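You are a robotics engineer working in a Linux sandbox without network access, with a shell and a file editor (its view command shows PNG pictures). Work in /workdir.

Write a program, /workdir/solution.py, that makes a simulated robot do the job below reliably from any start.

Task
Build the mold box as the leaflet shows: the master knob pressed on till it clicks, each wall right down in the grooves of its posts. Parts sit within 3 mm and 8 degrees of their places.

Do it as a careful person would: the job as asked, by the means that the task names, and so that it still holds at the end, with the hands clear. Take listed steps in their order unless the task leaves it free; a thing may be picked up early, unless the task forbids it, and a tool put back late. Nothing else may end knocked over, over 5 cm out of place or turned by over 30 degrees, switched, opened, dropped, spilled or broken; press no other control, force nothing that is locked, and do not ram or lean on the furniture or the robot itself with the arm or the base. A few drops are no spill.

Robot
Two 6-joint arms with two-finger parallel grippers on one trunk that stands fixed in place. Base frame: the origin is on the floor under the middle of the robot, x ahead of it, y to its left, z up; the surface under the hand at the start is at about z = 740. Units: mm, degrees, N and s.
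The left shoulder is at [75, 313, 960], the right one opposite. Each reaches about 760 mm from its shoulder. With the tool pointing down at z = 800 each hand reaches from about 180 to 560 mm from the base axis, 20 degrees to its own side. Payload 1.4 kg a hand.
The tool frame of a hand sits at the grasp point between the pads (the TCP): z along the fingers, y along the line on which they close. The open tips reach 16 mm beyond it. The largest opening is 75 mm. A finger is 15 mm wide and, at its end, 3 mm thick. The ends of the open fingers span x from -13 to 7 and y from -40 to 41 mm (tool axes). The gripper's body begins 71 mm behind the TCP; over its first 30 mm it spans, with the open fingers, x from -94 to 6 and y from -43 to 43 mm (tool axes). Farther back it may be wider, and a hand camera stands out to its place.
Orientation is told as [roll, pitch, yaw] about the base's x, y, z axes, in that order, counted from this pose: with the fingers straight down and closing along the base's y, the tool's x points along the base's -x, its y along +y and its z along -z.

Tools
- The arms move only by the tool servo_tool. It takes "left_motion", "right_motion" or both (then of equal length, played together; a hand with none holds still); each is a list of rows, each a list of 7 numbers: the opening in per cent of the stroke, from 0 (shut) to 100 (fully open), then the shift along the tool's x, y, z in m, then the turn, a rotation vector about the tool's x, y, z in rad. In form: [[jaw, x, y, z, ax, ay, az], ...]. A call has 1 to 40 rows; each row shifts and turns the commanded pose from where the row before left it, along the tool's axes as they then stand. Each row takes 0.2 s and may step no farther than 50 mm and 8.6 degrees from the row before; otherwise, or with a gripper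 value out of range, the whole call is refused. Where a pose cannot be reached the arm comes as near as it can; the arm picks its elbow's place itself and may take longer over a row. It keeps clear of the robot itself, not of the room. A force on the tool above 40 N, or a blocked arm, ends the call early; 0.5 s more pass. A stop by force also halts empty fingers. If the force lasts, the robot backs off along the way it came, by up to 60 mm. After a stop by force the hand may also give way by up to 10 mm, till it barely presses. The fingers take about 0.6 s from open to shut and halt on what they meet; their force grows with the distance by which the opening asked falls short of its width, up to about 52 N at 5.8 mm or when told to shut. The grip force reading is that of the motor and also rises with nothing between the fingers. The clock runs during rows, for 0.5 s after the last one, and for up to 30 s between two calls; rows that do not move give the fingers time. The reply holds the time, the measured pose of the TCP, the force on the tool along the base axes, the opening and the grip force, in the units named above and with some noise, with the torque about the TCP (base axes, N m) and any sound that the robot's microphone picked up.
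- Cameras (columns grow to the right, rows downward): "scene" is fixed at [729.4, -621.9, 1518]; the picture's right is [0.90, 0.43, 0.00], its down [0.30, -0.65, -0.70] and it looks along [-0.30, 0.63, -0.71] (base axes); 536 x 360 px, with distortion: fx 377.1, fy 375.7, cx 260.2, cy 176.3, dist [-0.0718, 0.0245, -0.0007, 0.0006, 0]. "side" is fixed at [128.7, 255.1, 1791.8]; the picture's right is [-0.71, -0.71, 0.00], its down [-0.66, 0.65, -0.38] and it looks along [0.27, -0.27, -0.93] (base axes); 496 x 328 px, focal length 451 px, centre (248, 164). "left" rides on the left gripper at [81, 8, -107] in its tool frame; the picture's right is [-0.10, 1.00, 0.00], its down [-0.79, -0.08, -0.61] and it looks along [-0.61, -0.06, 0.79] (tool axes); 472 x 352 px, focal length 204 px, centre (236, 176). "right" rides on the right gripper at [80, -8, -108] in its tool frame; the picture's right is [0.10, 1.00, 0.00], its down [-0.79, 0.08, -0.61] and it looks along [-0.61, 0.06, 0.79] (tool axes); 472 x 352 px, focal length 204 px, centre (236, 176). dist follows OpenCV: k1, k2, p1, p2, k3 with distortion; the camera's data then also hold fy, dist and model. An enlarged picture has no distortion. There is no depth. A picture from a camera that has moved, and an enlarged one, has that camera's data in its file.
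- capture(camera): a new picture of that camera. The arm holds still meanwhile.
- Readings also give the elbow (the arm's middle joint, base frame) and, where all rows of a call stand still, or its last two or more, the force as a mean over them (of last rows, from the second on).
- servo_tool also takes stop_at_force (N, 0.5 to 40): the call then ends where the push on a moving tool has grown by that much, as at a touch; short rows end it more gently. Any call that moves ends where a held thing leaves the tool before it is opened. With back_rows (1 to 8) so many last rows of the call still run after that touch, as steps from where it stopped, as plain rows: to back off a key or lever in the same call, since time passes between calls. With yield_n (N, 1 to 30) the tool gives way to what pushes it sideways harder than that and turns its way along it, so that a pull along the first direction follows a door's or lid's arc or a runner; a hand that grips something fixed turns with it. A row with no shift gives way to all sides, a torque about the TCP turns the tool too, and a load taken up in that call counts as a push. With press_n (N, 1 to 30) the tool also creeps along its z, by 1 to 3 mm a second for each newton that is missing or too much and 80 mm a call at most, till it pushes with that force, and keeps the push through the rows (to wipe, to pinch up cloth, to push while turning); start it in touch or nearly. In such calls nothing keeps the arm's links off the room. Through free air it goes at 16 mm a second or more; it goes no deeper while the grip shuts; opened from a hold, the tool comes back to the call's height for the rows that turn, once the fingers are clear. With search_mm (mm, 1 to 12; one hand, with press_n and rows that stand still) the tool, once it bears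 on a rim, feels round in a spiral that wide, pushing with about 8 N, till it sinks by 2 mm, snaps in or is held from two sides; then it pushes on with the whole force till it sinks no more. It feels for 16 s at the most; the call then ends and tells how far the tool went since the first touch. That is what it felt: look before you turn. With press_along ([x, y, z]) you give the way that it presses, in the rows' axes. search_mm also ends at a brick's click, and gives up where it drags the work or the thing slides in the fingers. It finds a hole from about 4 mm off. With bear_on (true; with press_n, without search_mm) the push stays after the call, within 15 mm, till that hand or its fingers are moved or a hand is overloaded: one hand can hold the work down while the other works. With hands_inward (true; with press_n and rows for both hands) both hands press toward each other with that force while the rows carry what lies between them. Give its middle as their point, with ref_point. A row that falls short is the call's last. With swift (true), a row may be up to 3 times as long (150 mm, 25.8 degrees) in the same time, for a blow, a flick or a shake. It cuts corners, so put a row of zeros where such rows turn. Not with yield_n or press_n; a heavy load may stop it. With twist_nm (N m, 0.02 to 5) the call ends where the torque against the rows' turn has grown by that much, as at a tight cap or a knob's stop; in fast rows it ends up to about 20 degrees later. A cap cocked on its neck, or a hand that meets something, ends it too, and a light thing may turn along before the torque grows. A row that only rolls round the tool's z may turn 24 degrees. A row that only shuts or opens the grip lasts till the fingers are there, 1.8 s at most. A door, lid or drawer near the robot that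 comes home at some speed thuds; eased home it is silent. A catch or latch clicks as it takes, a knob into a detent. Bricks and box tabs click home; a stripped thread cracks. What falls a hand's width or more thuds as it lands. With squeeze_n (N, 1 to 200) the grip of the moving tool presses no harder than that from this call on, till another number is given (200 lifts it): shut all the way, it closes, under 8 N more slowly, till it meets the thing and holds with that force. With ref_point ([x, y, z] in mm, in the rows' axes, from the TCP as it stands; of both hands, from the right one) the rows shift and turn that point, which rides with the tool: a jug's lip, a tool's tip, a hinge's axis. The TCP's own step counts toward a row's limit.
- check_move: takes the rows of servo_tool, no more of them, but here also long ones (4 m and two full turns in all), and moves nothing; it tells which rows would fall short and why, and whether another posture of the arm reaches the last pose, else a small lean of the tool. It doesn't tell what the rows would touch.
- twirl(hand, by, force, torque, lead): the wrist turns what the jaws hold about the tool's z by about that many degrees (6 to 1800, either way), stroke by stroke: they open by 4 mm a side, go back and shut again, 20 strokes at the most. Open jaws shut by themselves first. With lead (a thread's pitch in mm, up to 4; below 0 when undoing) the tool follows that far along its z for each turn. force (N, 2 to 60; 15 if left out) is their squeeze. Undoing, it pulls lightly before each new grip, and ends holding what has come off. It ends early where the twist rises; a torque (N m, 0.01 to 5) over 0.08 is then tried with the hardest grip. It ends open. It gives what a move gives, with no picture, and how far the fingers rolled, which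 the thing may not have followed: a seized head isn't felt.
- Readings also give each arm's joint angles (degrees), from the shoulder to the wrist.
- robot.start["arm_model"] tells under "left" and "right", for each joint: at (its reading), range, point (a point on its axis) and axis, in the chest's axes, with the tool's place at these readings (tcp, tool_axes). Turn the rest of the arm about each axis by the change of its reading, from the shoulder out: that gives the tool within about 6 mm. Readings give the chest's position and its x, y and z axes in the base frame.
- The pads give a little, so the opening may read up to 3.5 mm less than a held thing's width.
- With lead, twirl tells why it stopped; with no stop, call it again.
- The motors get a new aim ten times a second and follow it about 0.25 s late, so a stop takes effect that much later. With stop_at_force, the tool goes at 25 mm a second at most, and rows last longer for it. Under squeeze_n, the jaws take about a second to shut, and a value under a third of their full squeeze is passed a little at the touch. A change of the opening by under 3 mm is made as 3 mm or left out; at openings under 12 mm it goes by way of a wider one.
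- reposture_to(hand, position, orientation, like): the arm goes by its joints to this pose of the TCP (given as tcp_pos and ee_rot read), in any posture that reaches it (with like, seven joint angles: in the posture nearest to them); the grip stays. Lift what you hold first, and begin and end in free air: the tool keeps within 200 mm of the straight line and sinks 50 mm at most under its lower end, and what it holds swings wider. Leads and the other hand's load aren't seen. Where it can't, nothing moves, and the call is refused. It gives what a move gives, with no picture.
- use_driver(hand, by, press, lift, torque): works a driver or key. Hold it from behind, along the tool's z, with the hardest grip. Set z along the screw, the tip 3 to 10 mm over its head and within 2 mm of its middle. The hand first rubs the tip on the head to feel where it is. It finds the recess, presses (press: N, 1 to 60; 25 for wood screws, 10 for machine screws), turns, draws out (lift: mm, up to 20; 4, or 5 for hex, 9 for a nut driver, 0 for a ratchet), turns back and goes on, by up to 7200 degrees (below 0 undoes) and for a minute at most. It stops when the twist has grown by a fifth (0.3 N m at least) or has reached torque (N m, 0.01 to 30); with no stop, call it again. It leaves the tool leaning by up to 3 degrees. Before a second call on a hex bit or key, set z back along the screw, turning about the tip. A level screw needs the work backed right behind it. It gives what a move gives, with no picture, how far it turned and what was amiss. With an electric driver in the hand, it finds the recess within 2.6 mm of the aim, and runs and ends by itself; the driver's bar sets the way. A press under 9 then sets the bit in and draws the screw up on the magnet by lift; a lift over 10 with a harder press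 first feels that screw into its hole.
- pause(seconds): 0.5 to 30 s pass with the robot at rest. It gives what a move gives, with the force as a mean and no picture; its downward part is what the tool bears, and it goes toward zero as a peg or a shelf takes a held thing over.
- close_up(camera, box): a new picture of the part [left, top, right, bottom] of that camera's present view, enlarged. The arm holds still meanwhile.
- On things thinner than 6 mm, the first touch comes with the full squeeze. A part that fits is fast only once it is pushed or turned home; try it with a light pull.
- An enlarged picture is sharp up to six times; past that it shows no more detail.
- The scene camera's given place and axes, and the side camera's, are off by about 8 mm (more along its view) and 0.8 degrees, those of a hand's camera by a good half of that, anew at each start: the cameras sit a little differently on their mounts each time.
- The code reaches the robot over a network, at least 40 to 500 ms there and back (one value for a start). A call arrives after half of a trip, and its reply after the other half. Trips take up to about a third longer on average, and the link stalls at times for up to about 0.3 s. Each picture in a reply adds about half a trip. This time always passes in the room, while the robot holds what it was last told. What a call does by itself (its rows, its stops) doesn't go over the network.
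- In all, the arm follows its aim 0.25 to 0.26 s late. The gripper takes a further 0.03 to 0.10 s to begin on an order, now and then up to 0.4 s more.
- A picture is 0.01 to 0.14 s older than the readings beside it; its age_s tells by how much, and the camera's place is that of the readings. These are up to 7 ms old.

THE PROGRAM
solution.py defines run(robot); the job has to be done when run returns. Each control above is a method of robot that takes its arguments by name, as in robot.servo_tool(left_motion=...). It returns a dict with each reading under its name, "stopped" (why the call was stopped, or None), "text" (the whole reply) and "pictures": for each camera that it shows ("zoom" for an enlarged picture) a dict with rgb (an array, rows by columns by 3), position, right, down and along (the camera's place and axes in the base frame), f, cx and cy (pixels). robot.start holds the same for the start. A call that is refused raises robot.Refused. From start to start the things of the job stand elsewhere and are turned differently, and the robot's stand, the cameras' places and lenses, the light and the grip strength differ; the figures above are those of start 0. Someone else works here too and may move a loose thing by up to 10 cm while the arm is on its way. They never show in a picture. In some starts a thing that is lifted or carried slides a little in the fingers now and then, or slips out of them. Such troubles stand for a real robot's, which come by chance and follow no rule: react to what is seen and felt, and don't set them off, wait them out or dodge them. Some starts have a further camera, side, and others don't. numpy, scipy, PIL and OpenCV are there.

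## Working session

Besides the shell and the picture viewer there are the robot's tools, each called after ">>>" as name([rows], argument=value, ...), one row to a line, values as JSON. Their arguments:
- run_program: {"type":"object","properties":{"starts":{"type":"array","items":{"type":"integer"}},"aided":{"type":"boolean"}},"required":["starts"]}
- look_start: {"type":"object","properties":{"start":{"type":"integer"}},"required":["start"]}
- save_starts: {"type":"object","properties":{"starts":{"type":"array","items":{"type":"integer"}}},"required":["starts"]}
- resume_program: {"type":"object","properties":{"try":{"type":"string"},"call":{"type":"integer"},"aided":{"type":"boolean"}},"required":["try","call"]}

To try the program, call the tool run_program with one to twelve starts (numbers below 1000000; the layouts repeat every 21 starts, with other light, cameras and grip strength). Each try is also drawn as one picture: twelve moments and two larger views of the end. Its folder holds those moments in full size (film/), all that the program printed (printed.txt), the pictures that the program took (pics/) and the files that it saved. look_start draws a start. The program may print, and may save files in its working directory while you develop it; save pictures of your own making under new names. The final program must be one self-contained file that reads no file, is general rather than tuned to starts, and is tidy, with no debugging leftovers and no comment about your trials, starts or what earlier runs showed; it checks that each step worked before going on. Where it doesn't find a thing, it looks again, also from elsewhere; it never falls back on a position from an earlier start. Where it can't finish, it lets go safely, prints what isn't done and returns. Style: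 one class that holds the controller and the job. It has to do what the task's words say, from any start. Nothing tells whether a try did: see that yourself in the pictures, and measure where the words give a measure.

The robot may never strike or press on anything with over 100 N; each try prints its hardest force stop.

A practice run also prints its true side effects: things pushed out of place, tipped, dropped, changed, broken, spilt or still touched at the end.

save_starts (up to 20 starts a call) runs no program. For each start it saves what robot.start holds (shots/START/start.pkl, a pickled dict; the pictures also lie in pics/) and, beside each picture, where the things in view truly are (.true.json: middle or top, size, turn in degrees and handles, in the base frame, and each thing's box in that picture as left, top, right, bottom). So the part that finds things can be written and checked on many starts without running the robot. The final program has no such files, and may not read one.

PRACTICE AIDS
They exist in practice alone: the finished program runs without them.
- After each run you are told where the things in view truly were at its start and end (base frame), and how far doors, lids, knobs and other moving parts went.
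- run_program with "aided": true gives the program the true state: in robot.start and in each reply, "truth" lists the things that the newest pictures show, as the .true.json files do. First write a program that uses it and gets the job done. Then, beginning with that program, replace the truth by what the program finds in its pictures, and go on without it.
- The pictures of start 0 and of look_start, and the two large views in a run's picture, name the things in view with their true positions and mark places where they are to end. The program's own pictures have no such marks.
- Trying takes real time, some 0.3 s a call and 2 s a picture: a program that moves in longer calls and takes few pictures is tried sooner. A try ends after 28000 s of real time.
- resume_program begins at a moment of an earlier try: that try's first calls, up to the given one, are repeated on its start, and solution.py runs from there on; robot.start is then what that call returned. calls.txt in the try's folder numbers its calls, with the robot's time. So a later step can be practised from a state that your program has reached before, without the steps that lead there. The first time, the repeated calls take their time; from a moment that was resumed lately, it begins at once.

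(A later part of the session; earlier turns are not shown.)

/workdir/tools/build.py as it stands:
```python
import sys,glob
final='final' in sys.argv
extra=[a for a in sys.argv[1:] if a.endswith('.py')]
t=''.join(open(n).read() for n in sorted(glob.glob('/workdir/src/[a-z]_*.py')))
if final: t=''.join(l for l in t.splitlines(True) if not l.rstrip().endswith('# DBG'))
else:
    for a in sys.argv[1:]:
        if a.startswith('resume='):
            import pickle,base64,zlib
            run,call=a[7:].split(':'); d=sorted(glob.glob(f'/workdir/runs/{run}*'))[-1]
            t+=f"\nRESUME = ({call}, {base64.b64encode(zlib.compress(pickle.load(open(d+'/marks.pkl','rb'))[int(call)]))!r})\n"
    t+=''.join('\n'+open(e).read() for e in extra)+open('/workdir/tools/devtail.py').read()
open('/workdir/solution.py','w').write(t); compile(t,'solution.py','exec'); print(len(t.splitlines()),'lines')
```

>>> run_program(starts=[352,353,354,355,356,357,358,359,360,373,375,376])

```text
start 352: the program ran to its end; ended at 755 s after 448 calls; force stops 0; side effects: none; picture: runs/049_start352/film.png
truly, at the start (base frame, mm): corner post middle [392.0, 96.0, 765.0], turned 3.0 degrees; corner post middle [541.0, -134.0, 765.0], turned 33.0 degrees; corner post middle [423.0, -257.0, 765.0], turned 14.0 degrees; corner post middle [419.0, -334.0, 765.0], turned -139.0 degrees; long mold wall middle [389.0, 317.0, 769.0], turned -57.0 degrees; short mold wall middle [426.0, 341.0, 769.0], turned -57.0 degrees; long mold wall middle [463.0, 365.0, 769.0], turned -57.0 degrees; short mold wall middle [499.0, 389.0, 769.0], turned -57.0 degrees; master knob middle [657.0, -34.0, 755.0], turned 164.0 degrees; wall holder middle [444.0, 353.0, 748.0], turned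 -57.0 degrees
truly, at the end (base frame, mm): corner post middle [479.0, 152.0, 777.0], turned -90.0 degrees; corner post middle [559.0, 48.0, 777.0], turned 88.0 degrees; corner post middle [559.0, 152.0, 777.0], turned 178.0 degrees; corner post middle [479.0, 48.0, 777.0], turned 1.0 degrees; long mold wall middle [559.0, 101.0, 777.0], turned -90.0 degrees; short mold wall middle [519.0, 49.0, 777.0], turned 1.0 degrees; long mold wall middle [479.0, 100.0, 777.0], turned -90.0 degrees; short mold wall middle [518.0, 152.0, 777.0], turned 0.0 degrees; master knob middle [519.0, 100.0, 767.0], turned -177.0 degrees; wall holder middle [443.0, 352.0, 748.0], turned -56.0 degrees
The mold box is built.

start 353: the program ran to its end; ended at 741 s after 401 calls; force stops 0; side effects: none; picture: runs/049_start353/film.png
truly, at the start (base frame, mm): corner post middle [454.0, -194.0, 765.0], turned -91.0 degrees; corner post middle [498.0, -250.0, 765.0], turned -139.0 degrees; corner post middle [667.0, -180.0, 765.0], turned -23.0 degrees; corner post middle [575.0, -374.0, 765.0], turned -64.0 degrees; long mold wall middle [372.0, 139.0, 769.0], turned -72.0 degrees; short mold wall middle [414.0, 152.0, 769.0], turned -72.0 degrees; long mold wall middle [455.0, 166.0, 769.0], turned -72.0 degrees; short mold wall middle [497.0, 179.0, 769.0], turned -72.0 degrees; master knob middle [581.0, -153.0, 755.0], turned -121.0 degrees; wall holder middle [434.0, 159.0, 748.0], turned -72.0 degrees
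truly, at the end (base frame, mm): corner post middle [479.0, 52.0, 777.0], turned -90.0 degrees; corner post middle [559.0, 52.0, 777.0], turned 180.0 degrees; corner post middle [559.0, -52.0, 777.0], turned 90.0 degrees; corner post middle [479.0, -52.0, 777.0], turned -2.0 degrees; long mold wall middle [559.0, 1.0, 777.0], turned -90.0 degrees; short mold wall middle [519.0, 52.0, 777.0], turned 0.0 degrees; long mold wall middle [479.0, 0.0, 777.0], turned -90.0 degrees; short mold wall middle [520.0, -52.0, 777.0], turned 1.0 degrees; master knob middle [519.0, 0.0, 767.0], turned -134.0 degrees; wall holder middle [426.0, 157.0, 748.0], turned -73.0 degrees
The mold box is built.

start 354: the program ran to its end; ended at 839 s after 422 calls; force stops 0; side effects: none; picture: runs/049_start354/film.png
truly, at the start (base frame, mm): corner post middle [441.0, -9.0, 765.0], turned 151.0 degrees; corner post middle [501.0, -121.0, 765.0], turned -65.0 degrees; corner post middle [498.0, -231.0, 765.0], turned -167.0 degrees; corner post middle [673.0, -318.0, 765.0], turned -97.0 degrees; long mold wall middle [422.0, 231.0, 769.0], turned -95.0 degrees; short mold wall middle [466.0, 227.0, 769.0], turned -95.0 degrees; long mold wall middle [510.0, 223.0, 769.0], turned -95.0 degrees; short mold wall middle [554.0, 219.0, 769.0], turned -95.0 degrees; master knob middle [595.0, -104.0, 755.0], turned 72.0 degrees; wall holder middle [488.0, 225.0, 748.0], turned -95.0 degrees
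truly, at the end (base frame, mm): corner post middle [609.0, 102.0, 777.0], turned 178.0 degrees; corner post middle [529.0, -2.0, 777.0], turned 1.0 degrees; corner post middle [609.0, -2.0, 777.0], turned 88.0 degrees; corner post middle [529.0, 102.0, 777.0], turned -90.0 degrees; long mold wall middle [529.0, 50.0, 777.0], turned -90.0 degrees; short mold wall middle [569.0, -2.0, 777.0], turned 0.0 degrees; long mold wall middle [609.0, 50.0, 777.0], turned -90.0 degrees; short mold wall middle [568.0, 103.0, 777.0], turned 0.0 degrees; master knob middle [569.0, 50.0, 767.0], turned -27.0 degrees; wall holder middle [485.0, 226.0, 748.0], turned -95.0 degrees
The mold box is built.

start 355: the program ran to its end; ended at 873 s after 435 calls; force stops 0; side effects: none; picture: runs/049_start355/film.png
truly, at the start (base frame, mm): corner post middle [395.0, 54.0, 765.0], turned -170.0 degrees; corner post middle [485.0, -167.0, 765.0], turned 148.0 degrees; corner post middle [703.0, -136.0, 765.0], turned -77.0 degrees; corner post middle [758.0, -109.0, 765.0], turned -160.0 degrees; long mold wall middle [381.0, 371.0, 769.0], turned -124.0 degrees; short mold wall middle [418.0, 346.0, 769.0], turned -124.0 degrees; long mold wall middle [454.0, 322.0, 769.0], turned -124.0 degrees; short mold wall middle [491.0, 298.0, 769.0], turned -124.0 degrees; master knob middle [531.0, -39.0, 755.0], turned -93.0 degrees; wall holder middle [436.0, 334.0, 748.0], turned -124.0 degrees
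truly, at the end (base frame, mm): corner post middle [559.0, 152.0, 777.0], turned 179.0 degrees; corner post middle [559.0, 48.0, 777.0], turned 89.0 degrees; corner post middle [479.0, 48.0, 777.0], turned 1.0 degrees; corner post middle [479.0, 152.0, 777.0], turned -90.0 degrees; long mold wall middle [479.0, 101.0, 777.0], turned 90.0 degrees; short mold wall middle [519.0, 152.0, 777.0], turned -180.0 degrees; long mold wall middle [559.0, 100.0, 777.0], turned 90.0 degrees; short mold wall middle [520.0, 48.0, 777.0], turned -180.0 degrees; master knob middle [519.0, 100.0, 767.0], turned -117.0 degrees; wall holder middle [434.0, 336.0, 748.0], turned -123.0 degrees
The mold box is built.

start 356: the program ran to its end; ended at 925 s after 454 calls; force stops 0; side effects: none; picture: runs/049_start356/film.png
truly, at the start (base frame, mm): corner post middle [458.0, -146.0, 765.0], turned 20.0 degrees; corner post middle [595.0, -186.0, 765.0], turned -162.0 degrees; corner post middle [601.0, -294.0, 765.0], turned 150.0 degrees; corner post middle [544.0, -362.0, 765.0], turned 76.0 degrees; long mold wall middle [360.0, 275.0, 769.0], turned -109.0 degrees; short mold wall middle [402.0, 261.0, 769.0], turned -109.0 degrees; long mold wall middle [443.0, 247.0, 769.0], turned -109.0 degrees; short mold wall middle [485.0, 233.0, 769.0], turned -109.0 degrees; master knob middle [542.0, -83.0, 755.0], turned -97.0 degrees; wall holder middle [422.0, 254.0, 748.0], turned -109.0 degrees
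truly, at the end (base frame, mm): corner post middle [479.0, -2.0, 777.0], turned 3.0 degrees; corner post middle [479.0, 102.0, 777.0], turned -90.0 degrees; corner post middle [559.0, -2.0, 777.0], turned 89.0 degrees; corner post middle [559.0, 102.0, 777.0], turned 180.0 degrees; long mold wall middle [479.0, 51.0, 777.0], turned 90.0 degrees; short mold wall middle [519.0, -2.0, 777.0], turned 180.0 degrees; long mold wall middle [559.0, 51.0, 777.0], turned 90.0 degrees; short mold wall middle [519.0, 102.0, 777.0], turned 180.0 degrees; master knob middle [519.0, 50.0, 767.0], turned -148.0 degrees; wall holder middle [421.0, 254.0, 748.0], turned -109.0 degrees
The mold box is built.

start 357: the program ran to its end; ended at 888 s after 455 calls; force stops 0; side effects: none; picture: runs/049_start357/film.png
truly, at the start (base frame, mm): corner post middle [370.0, -3.0, 765.0], turned 109.0 degrees; corner post middle [462.0, -73.0, 765.0], turned -79.0 degrees; corner post middle [415.0, -132.0, 765.0], turned 91.0 degrees; corner post middle [612.0, -291.0, 765.0], turned 82.0 degrees; long mold wall middle [367.0, 267.0, 769.0], turned -72.0 degrees; short mold wall middle [409.0, 280.0, 769.0], turned -72.0 degrees; long mold wall middle [451.0, 294.0, 769.0], turned -72.0 degrees; short mold wall middle [493.0, 307.0, 769.0], turned -72.0 degrees; master knob middle [618.0, -132.0, 755.0], turned 66.0 degrees; wall holder middle [430.0, 287.0, 748.0], turned -72.0 degrees
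truly, at the end (base frame, mm): corner post middle [559.0, 102.0, 777.0], turned 179.0 degrees; corner post middle [479.0, 102.0, 777.0], turned -89.0 degrees; corner post middle [479.0, -2.0, 777.0], turned 0.0 degrees; corner post middle [559.0, -2.0, 777.0], turned 90.0 degrees; long mold wall middle [479.0, 50.0, 777.0], turned -90.0 degrees; short mold wall middle [519.0, -2.0, 777.0], turned 0.0 degrees; long mold wall middle [559.0, 51.0, 777.0], turned -90.0 degrees; short mold wall middle [519.0, 102.0, 777.0], turned 0.0 degrees; master knob middle [519.0, 50.0, 767.0], turned 107.0 degrees; wall holder middle [429.0, 287.0, 748.0], turned -72.0 degrees
The mold box is built.

start 358: the program ran to its end; ended at 846 s after 405 calls; force stops 0; side effects: none; picture: runs/049_start358/film.png
truly, at the start (base frame, mm): corner post middle [405.0, -132.0, 765.0], turned 66.0 degrees; corner post middle [629.0, -159.0, 765.0], turned 16.0 degrees; corner post middle [466.0, -162.0, 765.0], turned 160.0 degrees; corner post middle [399.0, -267.0, 765.0], turned -5.0 degrees; long mold wall middle [365.0, 223.0, 769.0], turned -78.0 degrees; short mold wall middle [408.0, 232.0, 769.0], turned -78.0 degrees; long mold wall middle [451.0, 241.0, 769.0], turned -78.0 degrees; short mold wall middle [494.0, 250.0, 769.0], turned -78.0 degrees; master knob middle [588.0, -81.0, 755.0], turned -9.0 degrees; wall holder middle [429.0, 236.0, 748.0], turned -78.0 degrees
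truly, at the end (base frame, mm): corner post middle [559.0, 102.0, 777.0], turned 179.0 degrees; corner post middle [479.0, -2.0, 777.0], turned 1.0 degrees; corner post middle [559.0, -2.0, 777.0], turned 89.0 degrees; corner post middle [479.0, 102.0, 777.0], turned -90.0 degrees; long mold wall middle [559.0, 51.0, 777.0], turned -90.0 degrees; short mold wall middle [519.0, 102.0, 777.0], turned 0.0 degrees; long mold wall middle [479.0, 50.0, 777.0], turned -90.0 degrees; short mold wall middle [520.0, -2.0, 777.0], turned 0.0 degrees; master knob middle [519.0, 50.0, 767.0], turned 63.0 degrees; wall holder middle [431.0, 237.0, 748.0], turned -78.0 degrees
The mold box is built.

start 359: the program ran to its end; ended at 675 s after 399 calls; force stops 0; side effects: none; picture: runs/049_start359/film.png
truly, at the start (base frame, mm): corner post middle [393.0, -33.0, 765.0], turned 162.0 degrees; corner post middle [458.0, -128.0, 765.0], turned -143.0 degrees; corner post middle [510.0, -342.0, 765.0], turned 30.0 degrees; corner post middle [610.0, -270.0, 765.0], turned -127.0 degrees; long mold wall middle [374.0, 216.0, 769.0], turned -57.0 degrees; short mold wall middle [411.0, 239.0, 769.0], turned -57.0 degrees; long mold wall middle [448.0, 263.0, 769.0], turned -57.0 degrees; short mold wall middle [485.0, 287.0, 769.0], turned -57.0 degrees; master knob middle [620.0, -124.0, 755.0], turned -33.0 degrees; wall holder middle [430.0, 251.0, 748.0], turned -57.0 degrees
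truly, at the end (base frame, mm): corner post middle [559.0, 52.0, 777.0], turned 179.0 degrees; corner post middle [479.0, -52.0, 777.0], turned 0.0 degrees; corner post middle [559.0, -52.0, 777.0], turned 88.0 degrees; corner post middle [479.0, 52.0, 777.0], turned -90.0 degrees; long mold wall middle [559.0, 0.0, 777.0], turned -90.0 degrees; short mold wall middle [519.0, 52.0, 777.0], turned 0.0 degrees; long mold wall middle [479.0, 0.0, 777.0], turned -90.0 degrees; short mold wall middle [520.0, -52.0, 777.0], turned 0.0 degrees; master knob middle [519.0, 0.0, 767.0], turned -72.0 degrees; wall holder middle [429.0, 251.0, 748.0], turned -57.0 degrees
The mold box is built.

start 360: the program ran to its end; ended at 683 s after 394 calls; force stops 0; side effects: none; picture: runs/049_start360/film.png
truly, at the start (base frame, mm): corner post middle [422.0, -189.0, 765.0], turned -74.0 degrees; corner post middle [639.0, -326.0, 765.0], turned 65.0 degrees; corner post middle [692.0, -248.0, 765.0], turned 51.0 degrees; corner post middle [469.0, -277.0, 765.0], turned -26.0 degrees; long mold wall middle [365.0, 149.0, 769.0], turned -91.0 degrees; short mold wall middle [409.0, 149.0, 769.0], turned -91.0 degrees; long mold wall middle [453.0, 148.0, 769.0], turned -91.0 degrees; short mold wall middle [497.0, 147.0, 769.0], turned -91.0 degrees; master knob middle [562.0, -212.0, 755.0], turned 121.0 degrees; wall holder middle [431.0, 148.0, 748.0], turned -91.0 degrees
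truly, at the end (base frame, mm): corner post middle [559.0, 2.0, 777.0], turned 177.0 degrees; corner post middle [559.0, -102.0, 777.0], turned 87.0 degrees; corner post middle [479.0, -102.0, 777.0], turned 0.0 degrees; corner post middle [479.0, 2.0, 777.0], turned -90.0 degrees; long mold wall middle [559.0, -49.0, 777.0], turned -90.0 degrees; short mold wall middle [518.0, -101.0, 777.0], turned -179.0 degrees; long mold wall middle [479.0, -49.0, 777.0], turned -90.0 degrees; short mold wall middle [519.0, 2.0, 777.0], turned 1.0 degrees; master knob middle [519.0, -50.0, 767.0], turned 107.0 degrees; wall holder middle [427.0, 148.0, 748.0], turned -91.0 degrees
The mold box is built.

start 373: the program ran to its end; ended at 904 s after 497 calls; force stops 0; side effects: none; picture: runs/049_start373/film.png
truly, at the start (base frame, mm): corner post middle [392.0, 96.0, 765.0], turned 2.0 degrees; corner post middle [541.0, -134.0, 765.0], turned 33.0 degrees; corner post middle [423.0, -258.0, 765.0], turned 14.0 degrees; corner post middle [419.0, -334.0, 765.0], turned -139.0 degrees; long mold wall middle [389.0, 316.0, 769.0], turned -57.0 degrees; short mold wall middle [426.0, 341.0, 769.0], turned -57.0 degrees; long mold wall middle [463.0, 365.0, 769.0], turned -57.0 degrees; short mold wall middle [500.0, 389.0, 769.0], turned -57.0 degrees; master knob middle [657.0, -34.0, 755.0], turned 164.0 degrees; wall holder middle [444.0, 353.0, 748.0], turned -57.0 degrees
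truly, at the end (base frame, mm): corner post middle [479.0, 152.0, 777.0], turned -90.0 degrees; corner post middle [559.0, 48.0, 777.0], turned 87.0 degrees; corner post middle [559.0, 152.0, 777.0], turned 180.0 degrees; corner post middle [479.0, 48.0, 777.0], turned 2.0 degrees; long mold wall middle [479.0, 100.0, 777.0], turned -90.0 degrees; short mold wall middle [519.0, 152.0, 777.0], turned 0.0 degrees; long mold wall middle [559.0, 101.0, 777.0], turned -90.0 degrees; short mold wall middle [519.0, 49.0, 777.0], turned 0.0 degrees; master knob middle [519.0, 100.0, 767.0], turned -147.0 degrees; wall holder middle [444.0, 352.0, 748.0], turned -56.0 degrees
The mold box is built.

start 375: the program ran to its end; ended at 884 s after 408 calls; force stops 0; side effects: none; picture: runs/049_start375/film.png
truly, at the start (base frame, mm): corner post middle [441.0, -9.0, 765.0], turned 151.0 degrees; corner post middle [501.0, -121.0, 765.0], turned -65.0 degrees; corner post middle [499.0, -231.0, 765.0], turned -167.0 degrees; corner post middle [673.0, -318.0, 765.0], turned -97.0 degrees; long mold wall middle [422.0, 231.0, 769.0], turned -95.0 degrees; short mold wall middle [466.0, 227.0, 769.0], turned -95.0 degrees; long mold wall middle [510.0, 224.0, 769.0], turned -95.0 degrees; short mold wall middle [554.0, 220.0, 769.0], turned -95.0 degrees; master knob middle [595.0, -104.0, 755.0], turned 72.0 degrees; wall holder middle [488.0, 225.0, 748.0], turned -95.0 degrees
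truly, at the end (base frame, mm): corner post middle [609.0, 102.0, 777.0], turned 179.0 degrees; corner post middle [529.0, -2.0, 777.0], turned 3.0 degrees; corner post middle [609.0, -2.0, 777.0], turned 90.0 degrees; corner post middle [529.0, 102.0, 777.0], turned -90.0 degrees; long mold wall middle [529.0, 51.0, 777.0], turned -90.0 degrees; short mold wall middle [569.0, 102.0, 777.0], turned 0.0 degrees; long mold wall middle [609.0, 51.0, 777.0], turned -90.0 degrees; short mold wall middle [570.0, -1.0, 777.0], turned 0.0 degrees; master knob middle [569.0, 50.0, 767.0], turned 152.0 degrees; wall holder middle [481.0, 227.0, 748.0], turned -95.0 degrees
The mold box is built.

start 376: the program ran to its end; ended at 883 s after 491 calls; force stops 0; side effects: none; picture: runs/049_start376/film.png
truly, at the start (base frame, mm): corner post middle [395.0, 54.0, 765.0], turned -170.0 degrees; corner post middle [485.0, -167.0, 765.0], turned 148.0 degrees; corner post middle [703.0, -136.0, 765.0], turned -77.0 degrees; corner post middle [758.0, -108.0, 765.0], turned -160.0 degrees; long mold wall middle [381.0, 371.0, 769.0], turned -124.0 degrees; short mold wall middle [417.0, 347.0, 769.0], turned -124.0 degrees; long mold wall middle [454.0, 322.0, 769.0], turned -124.0 degrees; short mold wall middle [491.0, 298.0, 769.0], turned -124.0 degrees; master knob middle [531.0, -38.0, 755.0], turned -93.0 degrees; wall holder middle [436.0, 334.0, 748.0], turned -124.0 degrees
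truly, at the end (base frame, mm): corner post middle [559.0, 152.0, 777.0], turned 177.0 degrees; corner post middle [559.0, 48.0, 777.0], turned 87.0 degrees; corner post middle [479.0, 48.0, 777.0], turned 1.0 degrees; corner post middle [479.0, 152.0, 777.0], turned -89.0 degrees; long mold wall middle [479.0, 100.0, 777.0], turned 90.0 degrees; short mold wall middle [518.0, 153.0, 777.0], turned -180.0 degrees; long mold wall middle [559.0, 101.0, 777.0], turned 91.0 degrees; short mold wall middle [519.0, 49.0, 777.0], turned -180.0 degrees; master knob middle [519.0, 100.0, 767.0], turned -87.0 degrees; wall holder middle [431.0, 337.0, 748.0], turned -123.0 degrees
The mold box is built.
```

```bash
cd /workdir && cmp solution.py runs/049_start376/solution.py && cmp solution.py runs/048_start340/solution.py && echo "solution.py is the tested file"; cat runs/04[89]_start*/printed.txt | sort | uniq -c; grep -c reposture runs/04[89]_start*/calls.txt | grep -v ":0"; python3 - <<'EOF'
import cv2, numpy as np
ims=[cv2.imread(f'/workdir/runs/049_start{s}/film.png')[:600] for s in (357,373,376)]
cv2.imwrite('/workdir/tmp/a.png', np.vstack(ims))
EOF
```

```text
solution.py is the tested file
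     24 The mold box is built.
runs/048_start350/calls.txt:1
runs/049_start354/calls.txt:1
runs/049_start357/calls.txt:1
runs/049_start373/calls.txt:2
runs/049_start376/calls.txt:2
```

View /workdir/tmp/a.png

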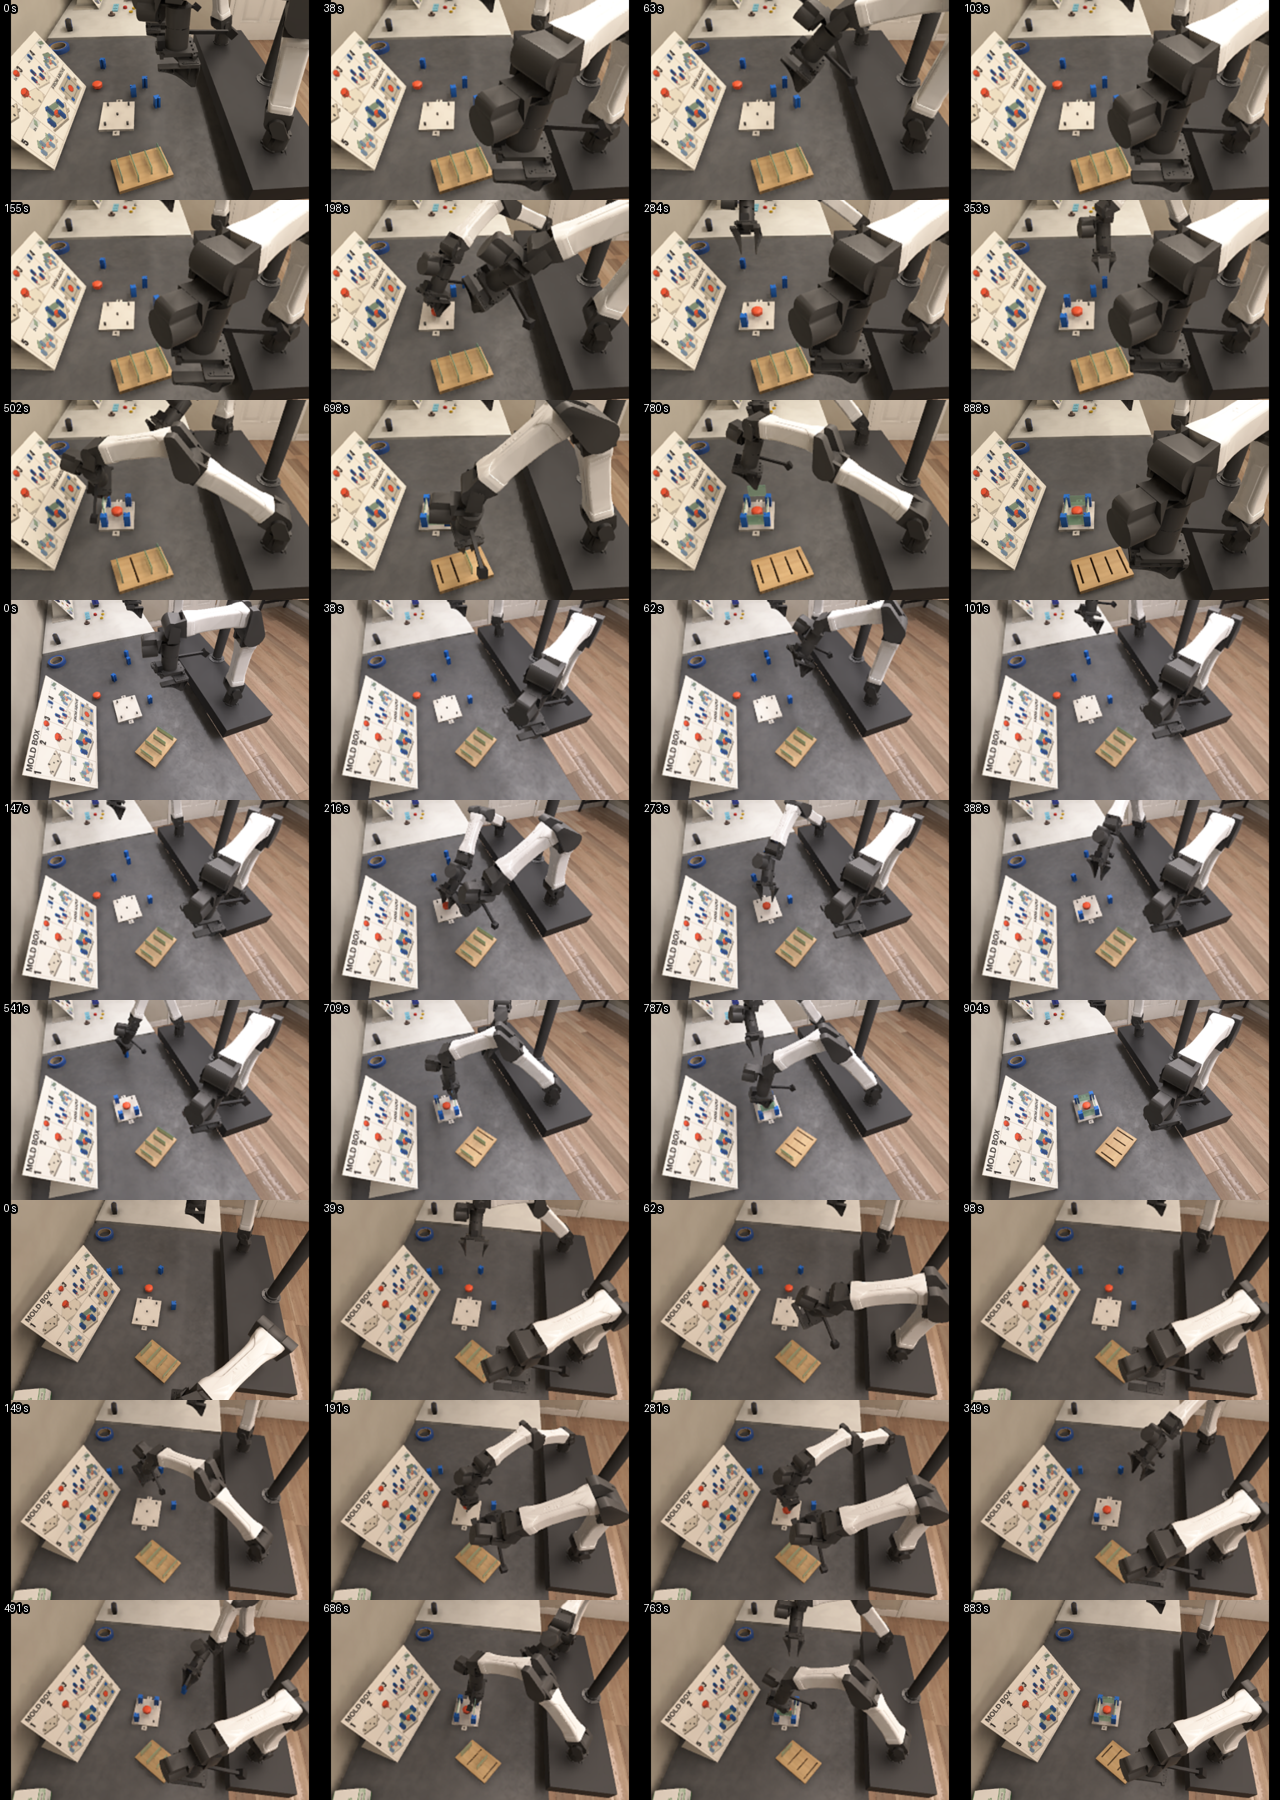

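```bash
cd /workdir && for r in 048_start350 049_start354 049_start357 049_start373 049_start376; do echo "== $r: $(grep reposture runs/$r/calls.txt | tr '\n' ';')"; done; grep -c reposture runs/04[12]_start*/calls.txt | grep -v ":0"; python3 tools/build.py
```

```text
== 048_start350: 99 153.7 s reposture_to;
== 049_start354: 114 236.2 s reposture_to;
== 049_start357: 132 216.1 s reposture_to;
== 049_start373: 130 226.1 s reposture_to;160 274.3 s reposture_to;
== 049_start376: 132 229.8 s reposture_to;163 281.5 s reposture_to;
runs/041_start301/calls.txt:3
runs/041_start310/calls.txt:1
runs/042_start316/calls.txt:1
runs/042_start333/calls.txt:1
2132 lines
```

>>> run_program(starts=[350,354,357,373,376])

```text
start 350: the program ran to its end; ended at 697 s after 393 calls; force stops 0; side effects: none; picture: runs/050_start350/film.png
truly, at the start (base frame, mm): corner post middle [407.0, 28.0, 765.0], turned 140.0 degrees; corner post middle [424.0, -72.0, 765.0], turned -52.0 degrees; corner post middle [586.0, -310.0, 765.0], turned -147.0 degrees; corner post middle [500.0, -298.0, 765.0], turned -18.0 degrees; long mold wall middle [366.0, 217.0, 769.0], turned -90.0 degrees; short mold wall middle [410.0, 216.0, 769.0], turned -90.0 degrees; long mold wall middle [454.0, 216.0, 769.0], turned -90.0 degrees; short mold wall middle [498.0, 216.0, 769.0], turned -90.0 degrees; master knob middle [604.0, -154.0, 755.0], turned 157.0 degrees; wall holder middle [432.0, 216.0, 748.0], turned -90.0 degrees
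truly, at the end (base frame, mm): corner post middle [559.0, 102.0, 777.0], turned 178.0 degrees; corner post middle [479.0, 102.0, 777.0], turned -90.0 degrees; corner post middle [479.0, -2.0, 777.0], turned 3.0 degrees; corner post middle [559.0, -2.0, 777.0], turned 87.0 degrees; long mold wall middle [559.0, 50.0, 777.0], turned -90.0 degrees; short mold wall middle [519.0, 102.0, 777.0], turned 0.0 degrees; long mold wall middle [479.0, 50.0, 777.0], turned -90.0 degrees; short mold wall middle [519.0, -1.0, 777.0], turned 0.0 degrees; master knob middle [519.0, 50.0, 767.0], turned -178.0 degrees; wall holder middle [429.0, 216.0, 748.0], turned -91.0 degrees
wear [4, 3, 3, 3, 3, 3, 3, 3, 3, 10]
The mold box is built.

start 354: the program ran to its end; ended at 950 s after 465 calls; force stops 0; side effects: none; picture: runs/050_start354/film.png
truly, at the start (base frame, mm): corner post middle [441.0, -9.0, 765.0], turned 151.0 degrees; corner post middle [501.0, -121.0, 765.0], turned -65.0 degrees; corner post middle [498.0, -231.0, 765.0], turned -167.0 degrees; corner post middle [673.0, -318.0, 765.0], turned -97.0 degrees; long mold wall middle [422.0, 231.0, 769.0], turned -95.0 degrees; short mold wall middle [466.0, 227.0, 769.0], turned -95.0 degrees; long mold wall middle [510.0, 223.0, 769.0], turned -95.0 degrees; short mold wall middle [554.0, 219.0, 769.0], turned -95.0 degrees; master knob middle [595.0, -104.0, 755.0], turned 72.0 degrees; wall holder middle [488.0, 225.0, 748.0], turned -95.0 degrees
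truly, at the end (base frame, mm): corner post middle [609.0, 102.0, 777.0], turned 180.0 degrees; corner post middle [529.0, -2.0, 777.0], turned 2.0 degrees; corner post middle [609.0, -2.0, 777.0], turned 87.0 degrees; corner post middle [529.0, 102.0, 777.0], turned -90.0 degrees; long mold wall middle [529.0, 50.0, 777.0], turned -90.0 degrees; short mold wall middle [569.0, -2.0, 777.0], turned 1.0 degrees; long mold wall middle [609.0, 51.0, 777.0], turned -90.0 degrees; short mold wall middle [569.0, 102.0, 777.0], turned 0.0 degrees; master knob middle [569.0, 50.0, 767.0], turned 151.0 degrees; wall holder middle [485.0, 226.0, 748.0], turned -95.0 degrees
wear [4, 3, 3, 3, 3, 3, 3, 3, 3, 10]
The mold box is built.

start 357: the program ran to its end; ended at 947 s after 488 calls; force stops 0; side effects: none; picture: runs/050_start357/film.png
truly, at the start (base frame, mm): corner post middle [370.0, -3.0, 765.0], turned 109.0 degrees; corner post middle [462.0, -73.0, 765.0], turned -79.0 degrees; corner post middle [415.0, -132.0, 765.0], turned 91.0 degrees; corner post middle [612.0, -291.0, 765.0], turned 82.0 degrees; long mold wall middle [367.0, 267.0, 769.0], turned -72.0 degrees; short mold wall middle [409.0, 280.0, 769.0], turned -72.0 degrees; long mold wall middle [451.0, 294.0, 769.0], turned -72.0 degrees; short mold wall middle [493.0, 307.0, 769.0], turned -72.0 degrees; master knob middle [618.0, -132.0, 755.0], turned 66.0 degrees; wall holder middle [430.0, 287.0, 748.0], turned -72.0 degrees
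truly, at the end (base frame, mm): corner post middle [479.0, -2.0, 777.0], turned 0.0 degrees; corner post middle [479.0, 102.0, 777.0], turned -90.0 degrees; corner post middle [559.0, 102.0, 777.0], turned 179.0 degrees; corner post middle [559.0, -2.0, 777.0], turned 88.0 degrees; long mold wall middle [559.0, 51.0, 777.0], turned -90.0 degrees; short mold wall middle [519.0, -2.0, 777.0], turned 1.0 degrees; long mold wall middle [479.0, 50.0, 777.0], turned -90.0 degrees; short mold wall middle [520.0, 102.0, 777.0], turned 0.0 degrees; master knob middle [519.0, 50.0, 767.0], turned 137.0 degrees; wall holder middle [429.0, 287.0, 748.0], turned -72.0 degrees
wear [10, 3, 3, 3, 3, 3, 3, 3, 3, 10]
The mold box is built.

start 373: the program ran to its end; ended at 890 s after 487 calls; force stops 0; side effects: none; picture: runs/050_start373/film.png
truly, at the start (base frame, mm): corner post middle [392.0, 96.0, 765.0], turned 2.0 degrees; corner post middle [541.0, -134.0, 765.0], turned 33.0 degrees; corner post middle [423.0, -258.0, 765.0], turned 14.0 degrees; corner post middle [419.0, -334.0, 765.0], turned -139.0 degrees; long mold wall middle [389.0, 316.0, 769.0], turned -57.0 degrees; short mold wall middle [426.0, 341.0, 769.0], turned -57.0 degrees; long mold wall middle [463.0, 365.0, 769.0], turned -57.0 degrees; short mold wall middle [500.0, 389.0, 769.0], turned -57.0 degrees; master knob middle [657.0, -34.0, 755.0], turned 164.0 degrees; wall holder middle [444.0, 353.0, 748.0], turned -57.0 degrees
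truly, at the end (base frame, mm): corner post middle [479.0, 152.0, 777.0], turned -90.0 degrees; corner post middle [559.0, 48.0, 777.0], turned 87.0 degrees; corner post middle [559.0, 152.0, 777.0], turned -180.0 degrees; corner post middle [479.0, 48.0, 777.0], turned 3.0 degrees; long mold wall middle [559.0, 101.0, 777.0], turned -90.0 degrees; short mold wall middle [519.0, 152.0, 777.0], turned 0.0 degrees; long mold wall middle [479.0, 100.0, 777.0], turned -90.0 degrees; short mold wall middle [519.0, 49.0, 777.0], turned 0.0 degrees; master knob middle [519.0, 100.0, 767.0], turned -146.0 degrees; wall holder middle [443.0, 352.0, 748.0], turned -56.0 degrees
wear [7, 5, 3, 3, 3, 3, 3, 3, 3, 10]
The mold box is built.

start 376: the program ran to its end; ended at 785 s after 450 calls; force stops 0; side effects: none; picture: runs/050_start376/film.png
truly, at the start (base frame, mm): corner post middle [395.0, 54.0, 765.0], turned -170.0 degrees; corner post middle [485.0, -167.0, 765.0], turned 148.0 degrees; corner post middle [703.0, -136.0, 765.0], turned -77.0 degrees; corner post middle [758.0, -108.0, 765.0], turned -160.0 degrees; long mold wall middle [381.0, 371.0, 769.0], turned -124.0 degrees; short mold wall middle [417.0, 347.0, 769.0], turned -124.0 degrees; long mold wall middle [454.0, 322.0, 769.0], turned -124.0 degrees; short mold wall middle [491.0, 298.0, 769.0], turned -124.0 degrees; master knob middle [531.0, -38.0, 755.0], turned -93.0 degrees; wall holder middle [436.0, 334.0, 748.0], turned -124.0 degrees
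truly, at the end (base frame, mm): corner post middle [559.0, 152.0, 777.0], turned 178.0 degrees; corner post middle [559.0, 48.0, 777.0], turned 88.0 degrees; corner post middle [479.0, 48.0, 777.0], turned 3.0 degrees; corner post middle [479.0, 152.0, 777.0], turned -90.0 degrees; long mold wall middle [479.0, 100.0, 777.0], turned 90.0 degrees; short mold wall middle [519.0, 152.0, 777.0], turned -180.0 degrees; long mold wall middle [559.0, 101.0, 777.0], turned 90.0 degrees; short mold wall middle [519.0, 49.0, 777.0], turned -180.0 degrees; master knob middle [519.0, 100.0, 767.0], turned -117.0 degrees; wall holder middle [433.0, 337.0, 748.0], turned -123.0 degrees
wear [4, 3, 3, 3, 5, 3, 3, 3, 3, 10]
The mold box is built.
```

```bash
cd /workdir && python3 tools/build.py final; for s in 350 354 357 373 376; do echo "== $s"; grep -E "SETBACK|remark|blocked|LOST|REFUSED" runs/050_start$s/log.txt | cut -c1-230; done
```

```text
2021 lines
== 350
0 [90] remark ['heard: snap']
== 354
1 [106] send right 4 [ 60.9   50.67 140.78] [-2.5, -1.1, 0.3] stopped in row 4 (right hand): the arm was blocked; the commanded pose is now the measured one
0 [106] remark ['heard: snap', 'stopped in row 4 (right hand): the arm was blocked; the commanded pose is now the measured one']
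0 [394] blocked [ 2.94  3.16 50.65]
0 [416] blocked [ 4.05  2.75 50.55]
== 357
1 [120] send right 4 [ 53.69  27.11 126.89] [2.3, 1.3, 0.6] stopped in row 1 (right hand): the arm was blocked; the commanded pose is now the measured one
0 [120] remark ['stopped in row 1 (right hand): the arm was blocked; the commanded pose is now the measured one']
0 [120] SETBACK the right arm was stopped in row 1 (right hand): the arm was blocked; the commanded pose is now the measured one
1 [148] send right 4 [ 51.47  40.19 125.34] [4.3, 4.1, 3.3] stopped in row 4 (right hand): the arm was blocked; the commanded pose is now the measured one
0 [148] remark ['stopped in row 4 (right hand): the arm was blocked; the commanded pose is now the measured one']
0 [148] SETBACK the right arm was stopped in row 4 (right hand): the arm was blocked; the commanded pose is now the measured one
0 [178] remark ['heard: snap']
== 373
1 [123] send right 4 [ 74.78  55.51 112.94] [2.1, 3.8, 0.3] stopped in row 4 (right hand): the arm was blocked; the commanded pose is now the measured one
0 [123] remark ['stopped in row 4 (right hand): the arm was blocked; the commanded pose is now the measured one']
0 [123] SETBACK the right arm was stopped in row 4 (right hand): the arm was blocked; the commanded pose is now the measured one
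1 [153] send right 4 [ 81.69  79.35 134.8 ] [2.2, 2.2, 1.0] stopped in row 4 (right hand): the arm was blocked; the commanded pose is now the measured one
0 [153] remark ['heard: snap', 'stopped in row 4 (right hand): the arm was blocked; the commanded pose is now the measured one']
== 376
0 [128] remark ['heard: snap']
```

```bash
cd /workdir && grep -E "^[01]" runs/050_start357/log.txt | awk '/goal knob/{p=1} p{print} /stands knob/{exit}' | grep -vE " (come|site|rise) " | cut -c1-125 | grep -E "bear|plan|goal|over|SETBACK|heard|both" | cut -c1-110; grep "plan knob" runs/050_start3*/log.txt
```

```text
0 [96] goal knob [518.09  50.9  751.8 ] 0.0 0.46
0 [100] both [-0.35  0.08 -0.59  0.74  0.21  0.24] [ 0.08  0.45 -0.26] 0.82 163 2
0 [100] over [ 0.22  1.76 34.86 -0.12  0.8   0.  ]
0 [104] both [-0.22  0.19  0.13 -0.87 -0.18 -0.57] [ 0.27  0.05 -0.03] 0.78 158 2
0 [104] over [-0.58 -0.79 14.14  0.25 -0.54  0.  ]
0 [106] bear [0. 0. 5.] [0 0 0] [0.24 0.42 3.79] [1.6, 0.7, -0.2]
0 [108] both [-0.25  0.01  0.21 -0.2  -0.27 -0.39] [ 0.28  0.06 -0.04] 0.81 155 2
0 [108] over [ 0.21  0.06  3.54 -0.37 -0.4  -0.  ]
0 [109] bear [-0. -0. -1.] [0 0 0] [ 0.38 -0.07  1.24] [-4.3, -4.6, 1.6]
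0 [110] bear [0.   0.   1.24] [ 0. -0. -0.] [ 0.23 -0.26  1.94] [8.9, 7.1, -0.8]
0 [112] both [-0.01  0.03  0.04 -0.18 -0.01 -0.3 ] [ 0.32  0.05 -0.03] 0.83 155 2
0 [112] over [ 0.43 -0.    1.62 -0.32 -0.16 -0.  ]
0 [113] bear [0 0 0] [  4.35  -2.   -12.01] [ 0.17  1.1  -1.65] [-9.5, -7.0, 12.1]
0 [114] bear [0 0 0] [  5.43  -2.5  -15.01] [ 0.02  1.12 -2.44] [-6.4, -6.9, 15.0]
0 [115] bear [0 0 0] [  6.52  -3.   -18.01] [-0.22  0.69 -3.33] [-7.5, -6.2, 19.0]
0 [116] bear [0 0 0] [  7.61  -3.5  -21.01] [-0.07  1.26 -3.63] [-5.7, -4.5, 20.4]
0 [117] bear [0 0 0] [  8.69  -4.   -24.01] [-0.2   1.16 -4.32] [-6.3, -3.9, 23.4]
0 [118] bear [0 0 0] [  9.78  -4.5  -27.02] [-0.86  0.01 -4.81] [-6.5, -4.9, 26.6]
0 [119] bear [0 0 0] [ 10.86  -5.   -30.02] [-0.28  2.08 -6.01] [-10.1, -9.1, 29.1]
0 [120] SETBACK the right arm was stopped in row 1 (right hand): the arm was blocked; the commanded pose is no
0 [121] goal knob [518.09  50.9  751.8 ] 0.0 0.46
0 [127] both [ 0.23 -0.19 -0.4   0.52  0.34  1.05] [ 0.12 -0.01  0.01] 0.76 184 2
0 [127] over [ 0.11  1.17 37.53  0.18  0.44 -0.  ]
0 [131] both [-0.02  0.08  0.05  0.03 -0.15 -0.18] [ 0.21  0.08 -0.05] 0.78 179 2
0 [131] over [-2.05 -0.88 11.17  0.    0.07 -0.  ]
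0 [135] both [ 0.04 -0.01 -0.06  0.03  0.14  0.12] [ 0.2   0.05 -0.03] 0.78 178 2
0 [135] over [-1.41  0.07 12.76  0.14  0.27 -0.  ]
0 [137] bear [0. 0. 5.] [0 0 0] [-0.22  0.14  6.89] [-6.8, -4.8, 2.6]
0 [138] bear [0. 0. 8.] [ 0.  -0.  -2.5] [-0.46  0.7   1.83] [-1.4, -2.4, 0.6]
0 [140] both [-0.21  0.02  0.3  -0.09 -0.08  0.14] [ 0.22 -0.07  0.04] 0.79 178 2
0 [140] over [-0.04  0.03  1.84 -0.18 -0.04 -0.  ]
0 [141] bear [0 0 0] [  2.94  -3.81 -11.99] [ 0.13 -0.38 -1.36] [-7.6, -6.4, 11.1]
0 [142] bear [0 0 0] [  3.68  -4.77 -14.99] [-0.71 -0.73 -1.64] [-2.4, -1.2, 14.2]
0 [143] bear [0 0 0] [  4.41  -5.72 -17.99] [-0.13  0.04 -2.33] [-1.5, -2.0, 17.3]
0 [144] bear [0 0 0] [  5.15  -6.68 -20.99] [-0.37  0.04 -3.03] [-8.9, -7.7, 19.4]
0 [145] bear [0 0 0] [  5.89  -7.63 -23.99] [-0.8  -0.1  -3.82] [-9.2, -6.9, 22.6]
0 [146] bear [0 0 0] [  6.62  -8.58 -26.98] [-0.65 -0.01 -4.41] [-4.8, -3.3, 27.2]
0 [147] bear [0 0 0] [  7.36  -9.54 -29.98] [-0.42  0.67 -5.31] [-10.0, -8.0, 28.7]
0 [148] SETBACK the right arm was stopped in row 4 (right hand): the arm was blocked; the commanded pose is no
0 [149] goal knob [518.09  50.9  751.8 ] 0.0 0.65
0 [155] both [0.28 0.07 0.11 0.25 1.33 0.5 ] [ 0.29 -0.11  0.07] 0.69 185 2
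0 [155] over [ 0.75  0.04 36.22  1.27  1.3  -0.01]
0 [159] both [ 0.41  0.09 -0.24 -0.53  0.71  0.23] [ 0.38 -0.6   0.37] 0.75 181 2
0 [159] over [-2.04  1.36 10.92  1.24  0.02 -0.  ]
0 [163] both [-0.71 -0.23  0.18  1.17 -1.83 -0.22] [ 0.15  0.36 -0.21] 0.76 183 2
0 [163] over [-0.23 -0.05 14.49 -2.25 -0.5  -0.01]
0 [167] both [ 0.58  0.15 -0.07 -0.6   1.47  0.58] [ 0.3  -0.34  0.21] 0.7 182 2
0 [167] over [ 0.49  0.78 13.45  1.75  0.33 -0.01]
0 [169] bear [0. 0. 5.] [0 0 0] [ 0.33 -0.18  9.49] [-1.5, -1.5, 2.2]
0 [170] bear [0. 0. 8.] [-0.   0.  -2.5] [-0.81  0.57  1.66] [-3.8, -2.8, 1.3]
0 [172] both [-0.25 -0.18  0.16 -0.25 -0.66 -1.06] [ 0.12 -0.05  0.03] 0.75 182 2
0 [172] over [-0.17  0.05  1.83 -0.88  0.11  0.  ]
0 [173] bear [0 0 0] [  0.61  -4.74 -12.01] [-0.59 -0.55 -0.84] [-1.7, -0.7, 11.5]
0 [174] bear [0 0 0] [  0.76  -5.92 -15.01] [-1.5  -0.61 -1.42] [0.6, -0.1, 15.8]
0 [175] bear [0 0 0] [  0.91  -7.11 -18.01] [-1.52 -0.37 -2.22] [-1.9, -1.9, 18.8]
0 [176] bear [0 0 0] [  1.06  -8.29 -21.02] [-1.06 -0.17 -3.01] [-0.9, -0.9, 21.5]
0 [177] bear [0 0 0] [  1.21  -9.48 -24.02] [-1.45 -0.06 -3.5 ] [-0.9, -2.9, 23.5]
0 [178] remark ['heard: snap']
0 [178] bear [0 0 0] [  1.37 -10.66 -27.02] [-1.22  0.38 -5.26] [-9.7, -7.4, 26.1]
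0 [179] bear [0 0 0] [ 0. -0. -0.] [-1.14 -0.94  1.2 ] [7.4, 3.6, -1.6]
runs/050_start350/log.txt:0 [61] plan knob 0.85 right 3
runs/050_start354/log.txt:0 [64] plan knob 1.46 right 446
runs/050_start357/log.txt:0 [84] plan knob 0.92 right 424
runs/050_start373/log.txt:0 [95] plan knob 4.72 right 18
runs/050_start376/log.txt:0 [92] plan knob 0.86 left 383
```

```bash
cd /workdir && for f in runs/03[3478]_*/log.txt runs/043*/log.txt runs/050*/log.txt; do echo "$(basename $(dirname $f)) $(grep 'plan knob' $f | tail -1 | awk '{print $6,$7}') $(grep -B3 -m1 'heard: snap' $f | grep -E ' bear ' | tail -1 | sed 's/.*bear \[0 0 0\]//' | cut -c1-90)"; done | awk '{print}' | sed 's/_start/ /' | python3 -c "
import sys,re
rows=[]
for l in sys.stdin:
    n=re.findall(r'-?\d+\.?\d*',l); w=l.split()
    if len(n)>=12:
        g=int(w[3]); rows.append((-float(n[5]),float(n[-1]),w[0],w[1],w[2],10+5*(g%10),(g//10)%2))
rows.sort()
print(len(rows)); print(' '.join(f'{r[0]:.0f}/{r[1]:.0f}/t{r[5]}' for r in rows)); print(rows[-8:])
"
```

```text
53
12/14/t50 12/14/t35 15/15/t35 15/15/t25 15/17/t45 15/16/t30 18/17/t25 18/19/t35 18/17/t25 18/18/t30 18/17/t40 18/19/t10 18/20/t45 18/19/t20 21/21/t35 21/20/t25 21/21/t30 21/21/t30 21/21/t35 21/21/t10 21/21/t25 21/22/t30 21/21/t10 21/22/t30 21/20/t40 21/21/t25 21/20/t50 21/22/t50 24/24/t35 24/24/t40 24/23/t30 24/25/t30 24/24/t30 24/25/t20 24/24/t30 24/24/t10 24/26/t50 24/22/t25 24/23/t35 27/26/t40 27/27/t35 27/27/t30 27/25/t45 27/26/t45 27/25/t25 27/26/t25 27/26/t25 27/27/t40 27/27/t30 30/28/t45 30/28/t25 30/28/t25 30/28/t50
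[(26.99, 25.9, '033', '117', 'right', 25, 1), (26.99, 25.9, '038', '222', 'right', 25, 1), (27.0, 26.7, '050', '354', 'right', 40, 0), (27.0, 26.8, '034', '125', 'right', 30, 0), (29.99, 28.4, '037', '215', 'right', 45, 1), (30.01, 28.1, '034', '145', 'left', 25, 0), (30.02, 28.5, '050', '376', 'left', 25, 0), (30.07, 28.5, '037', '219', 'left', 50, 1)]
```

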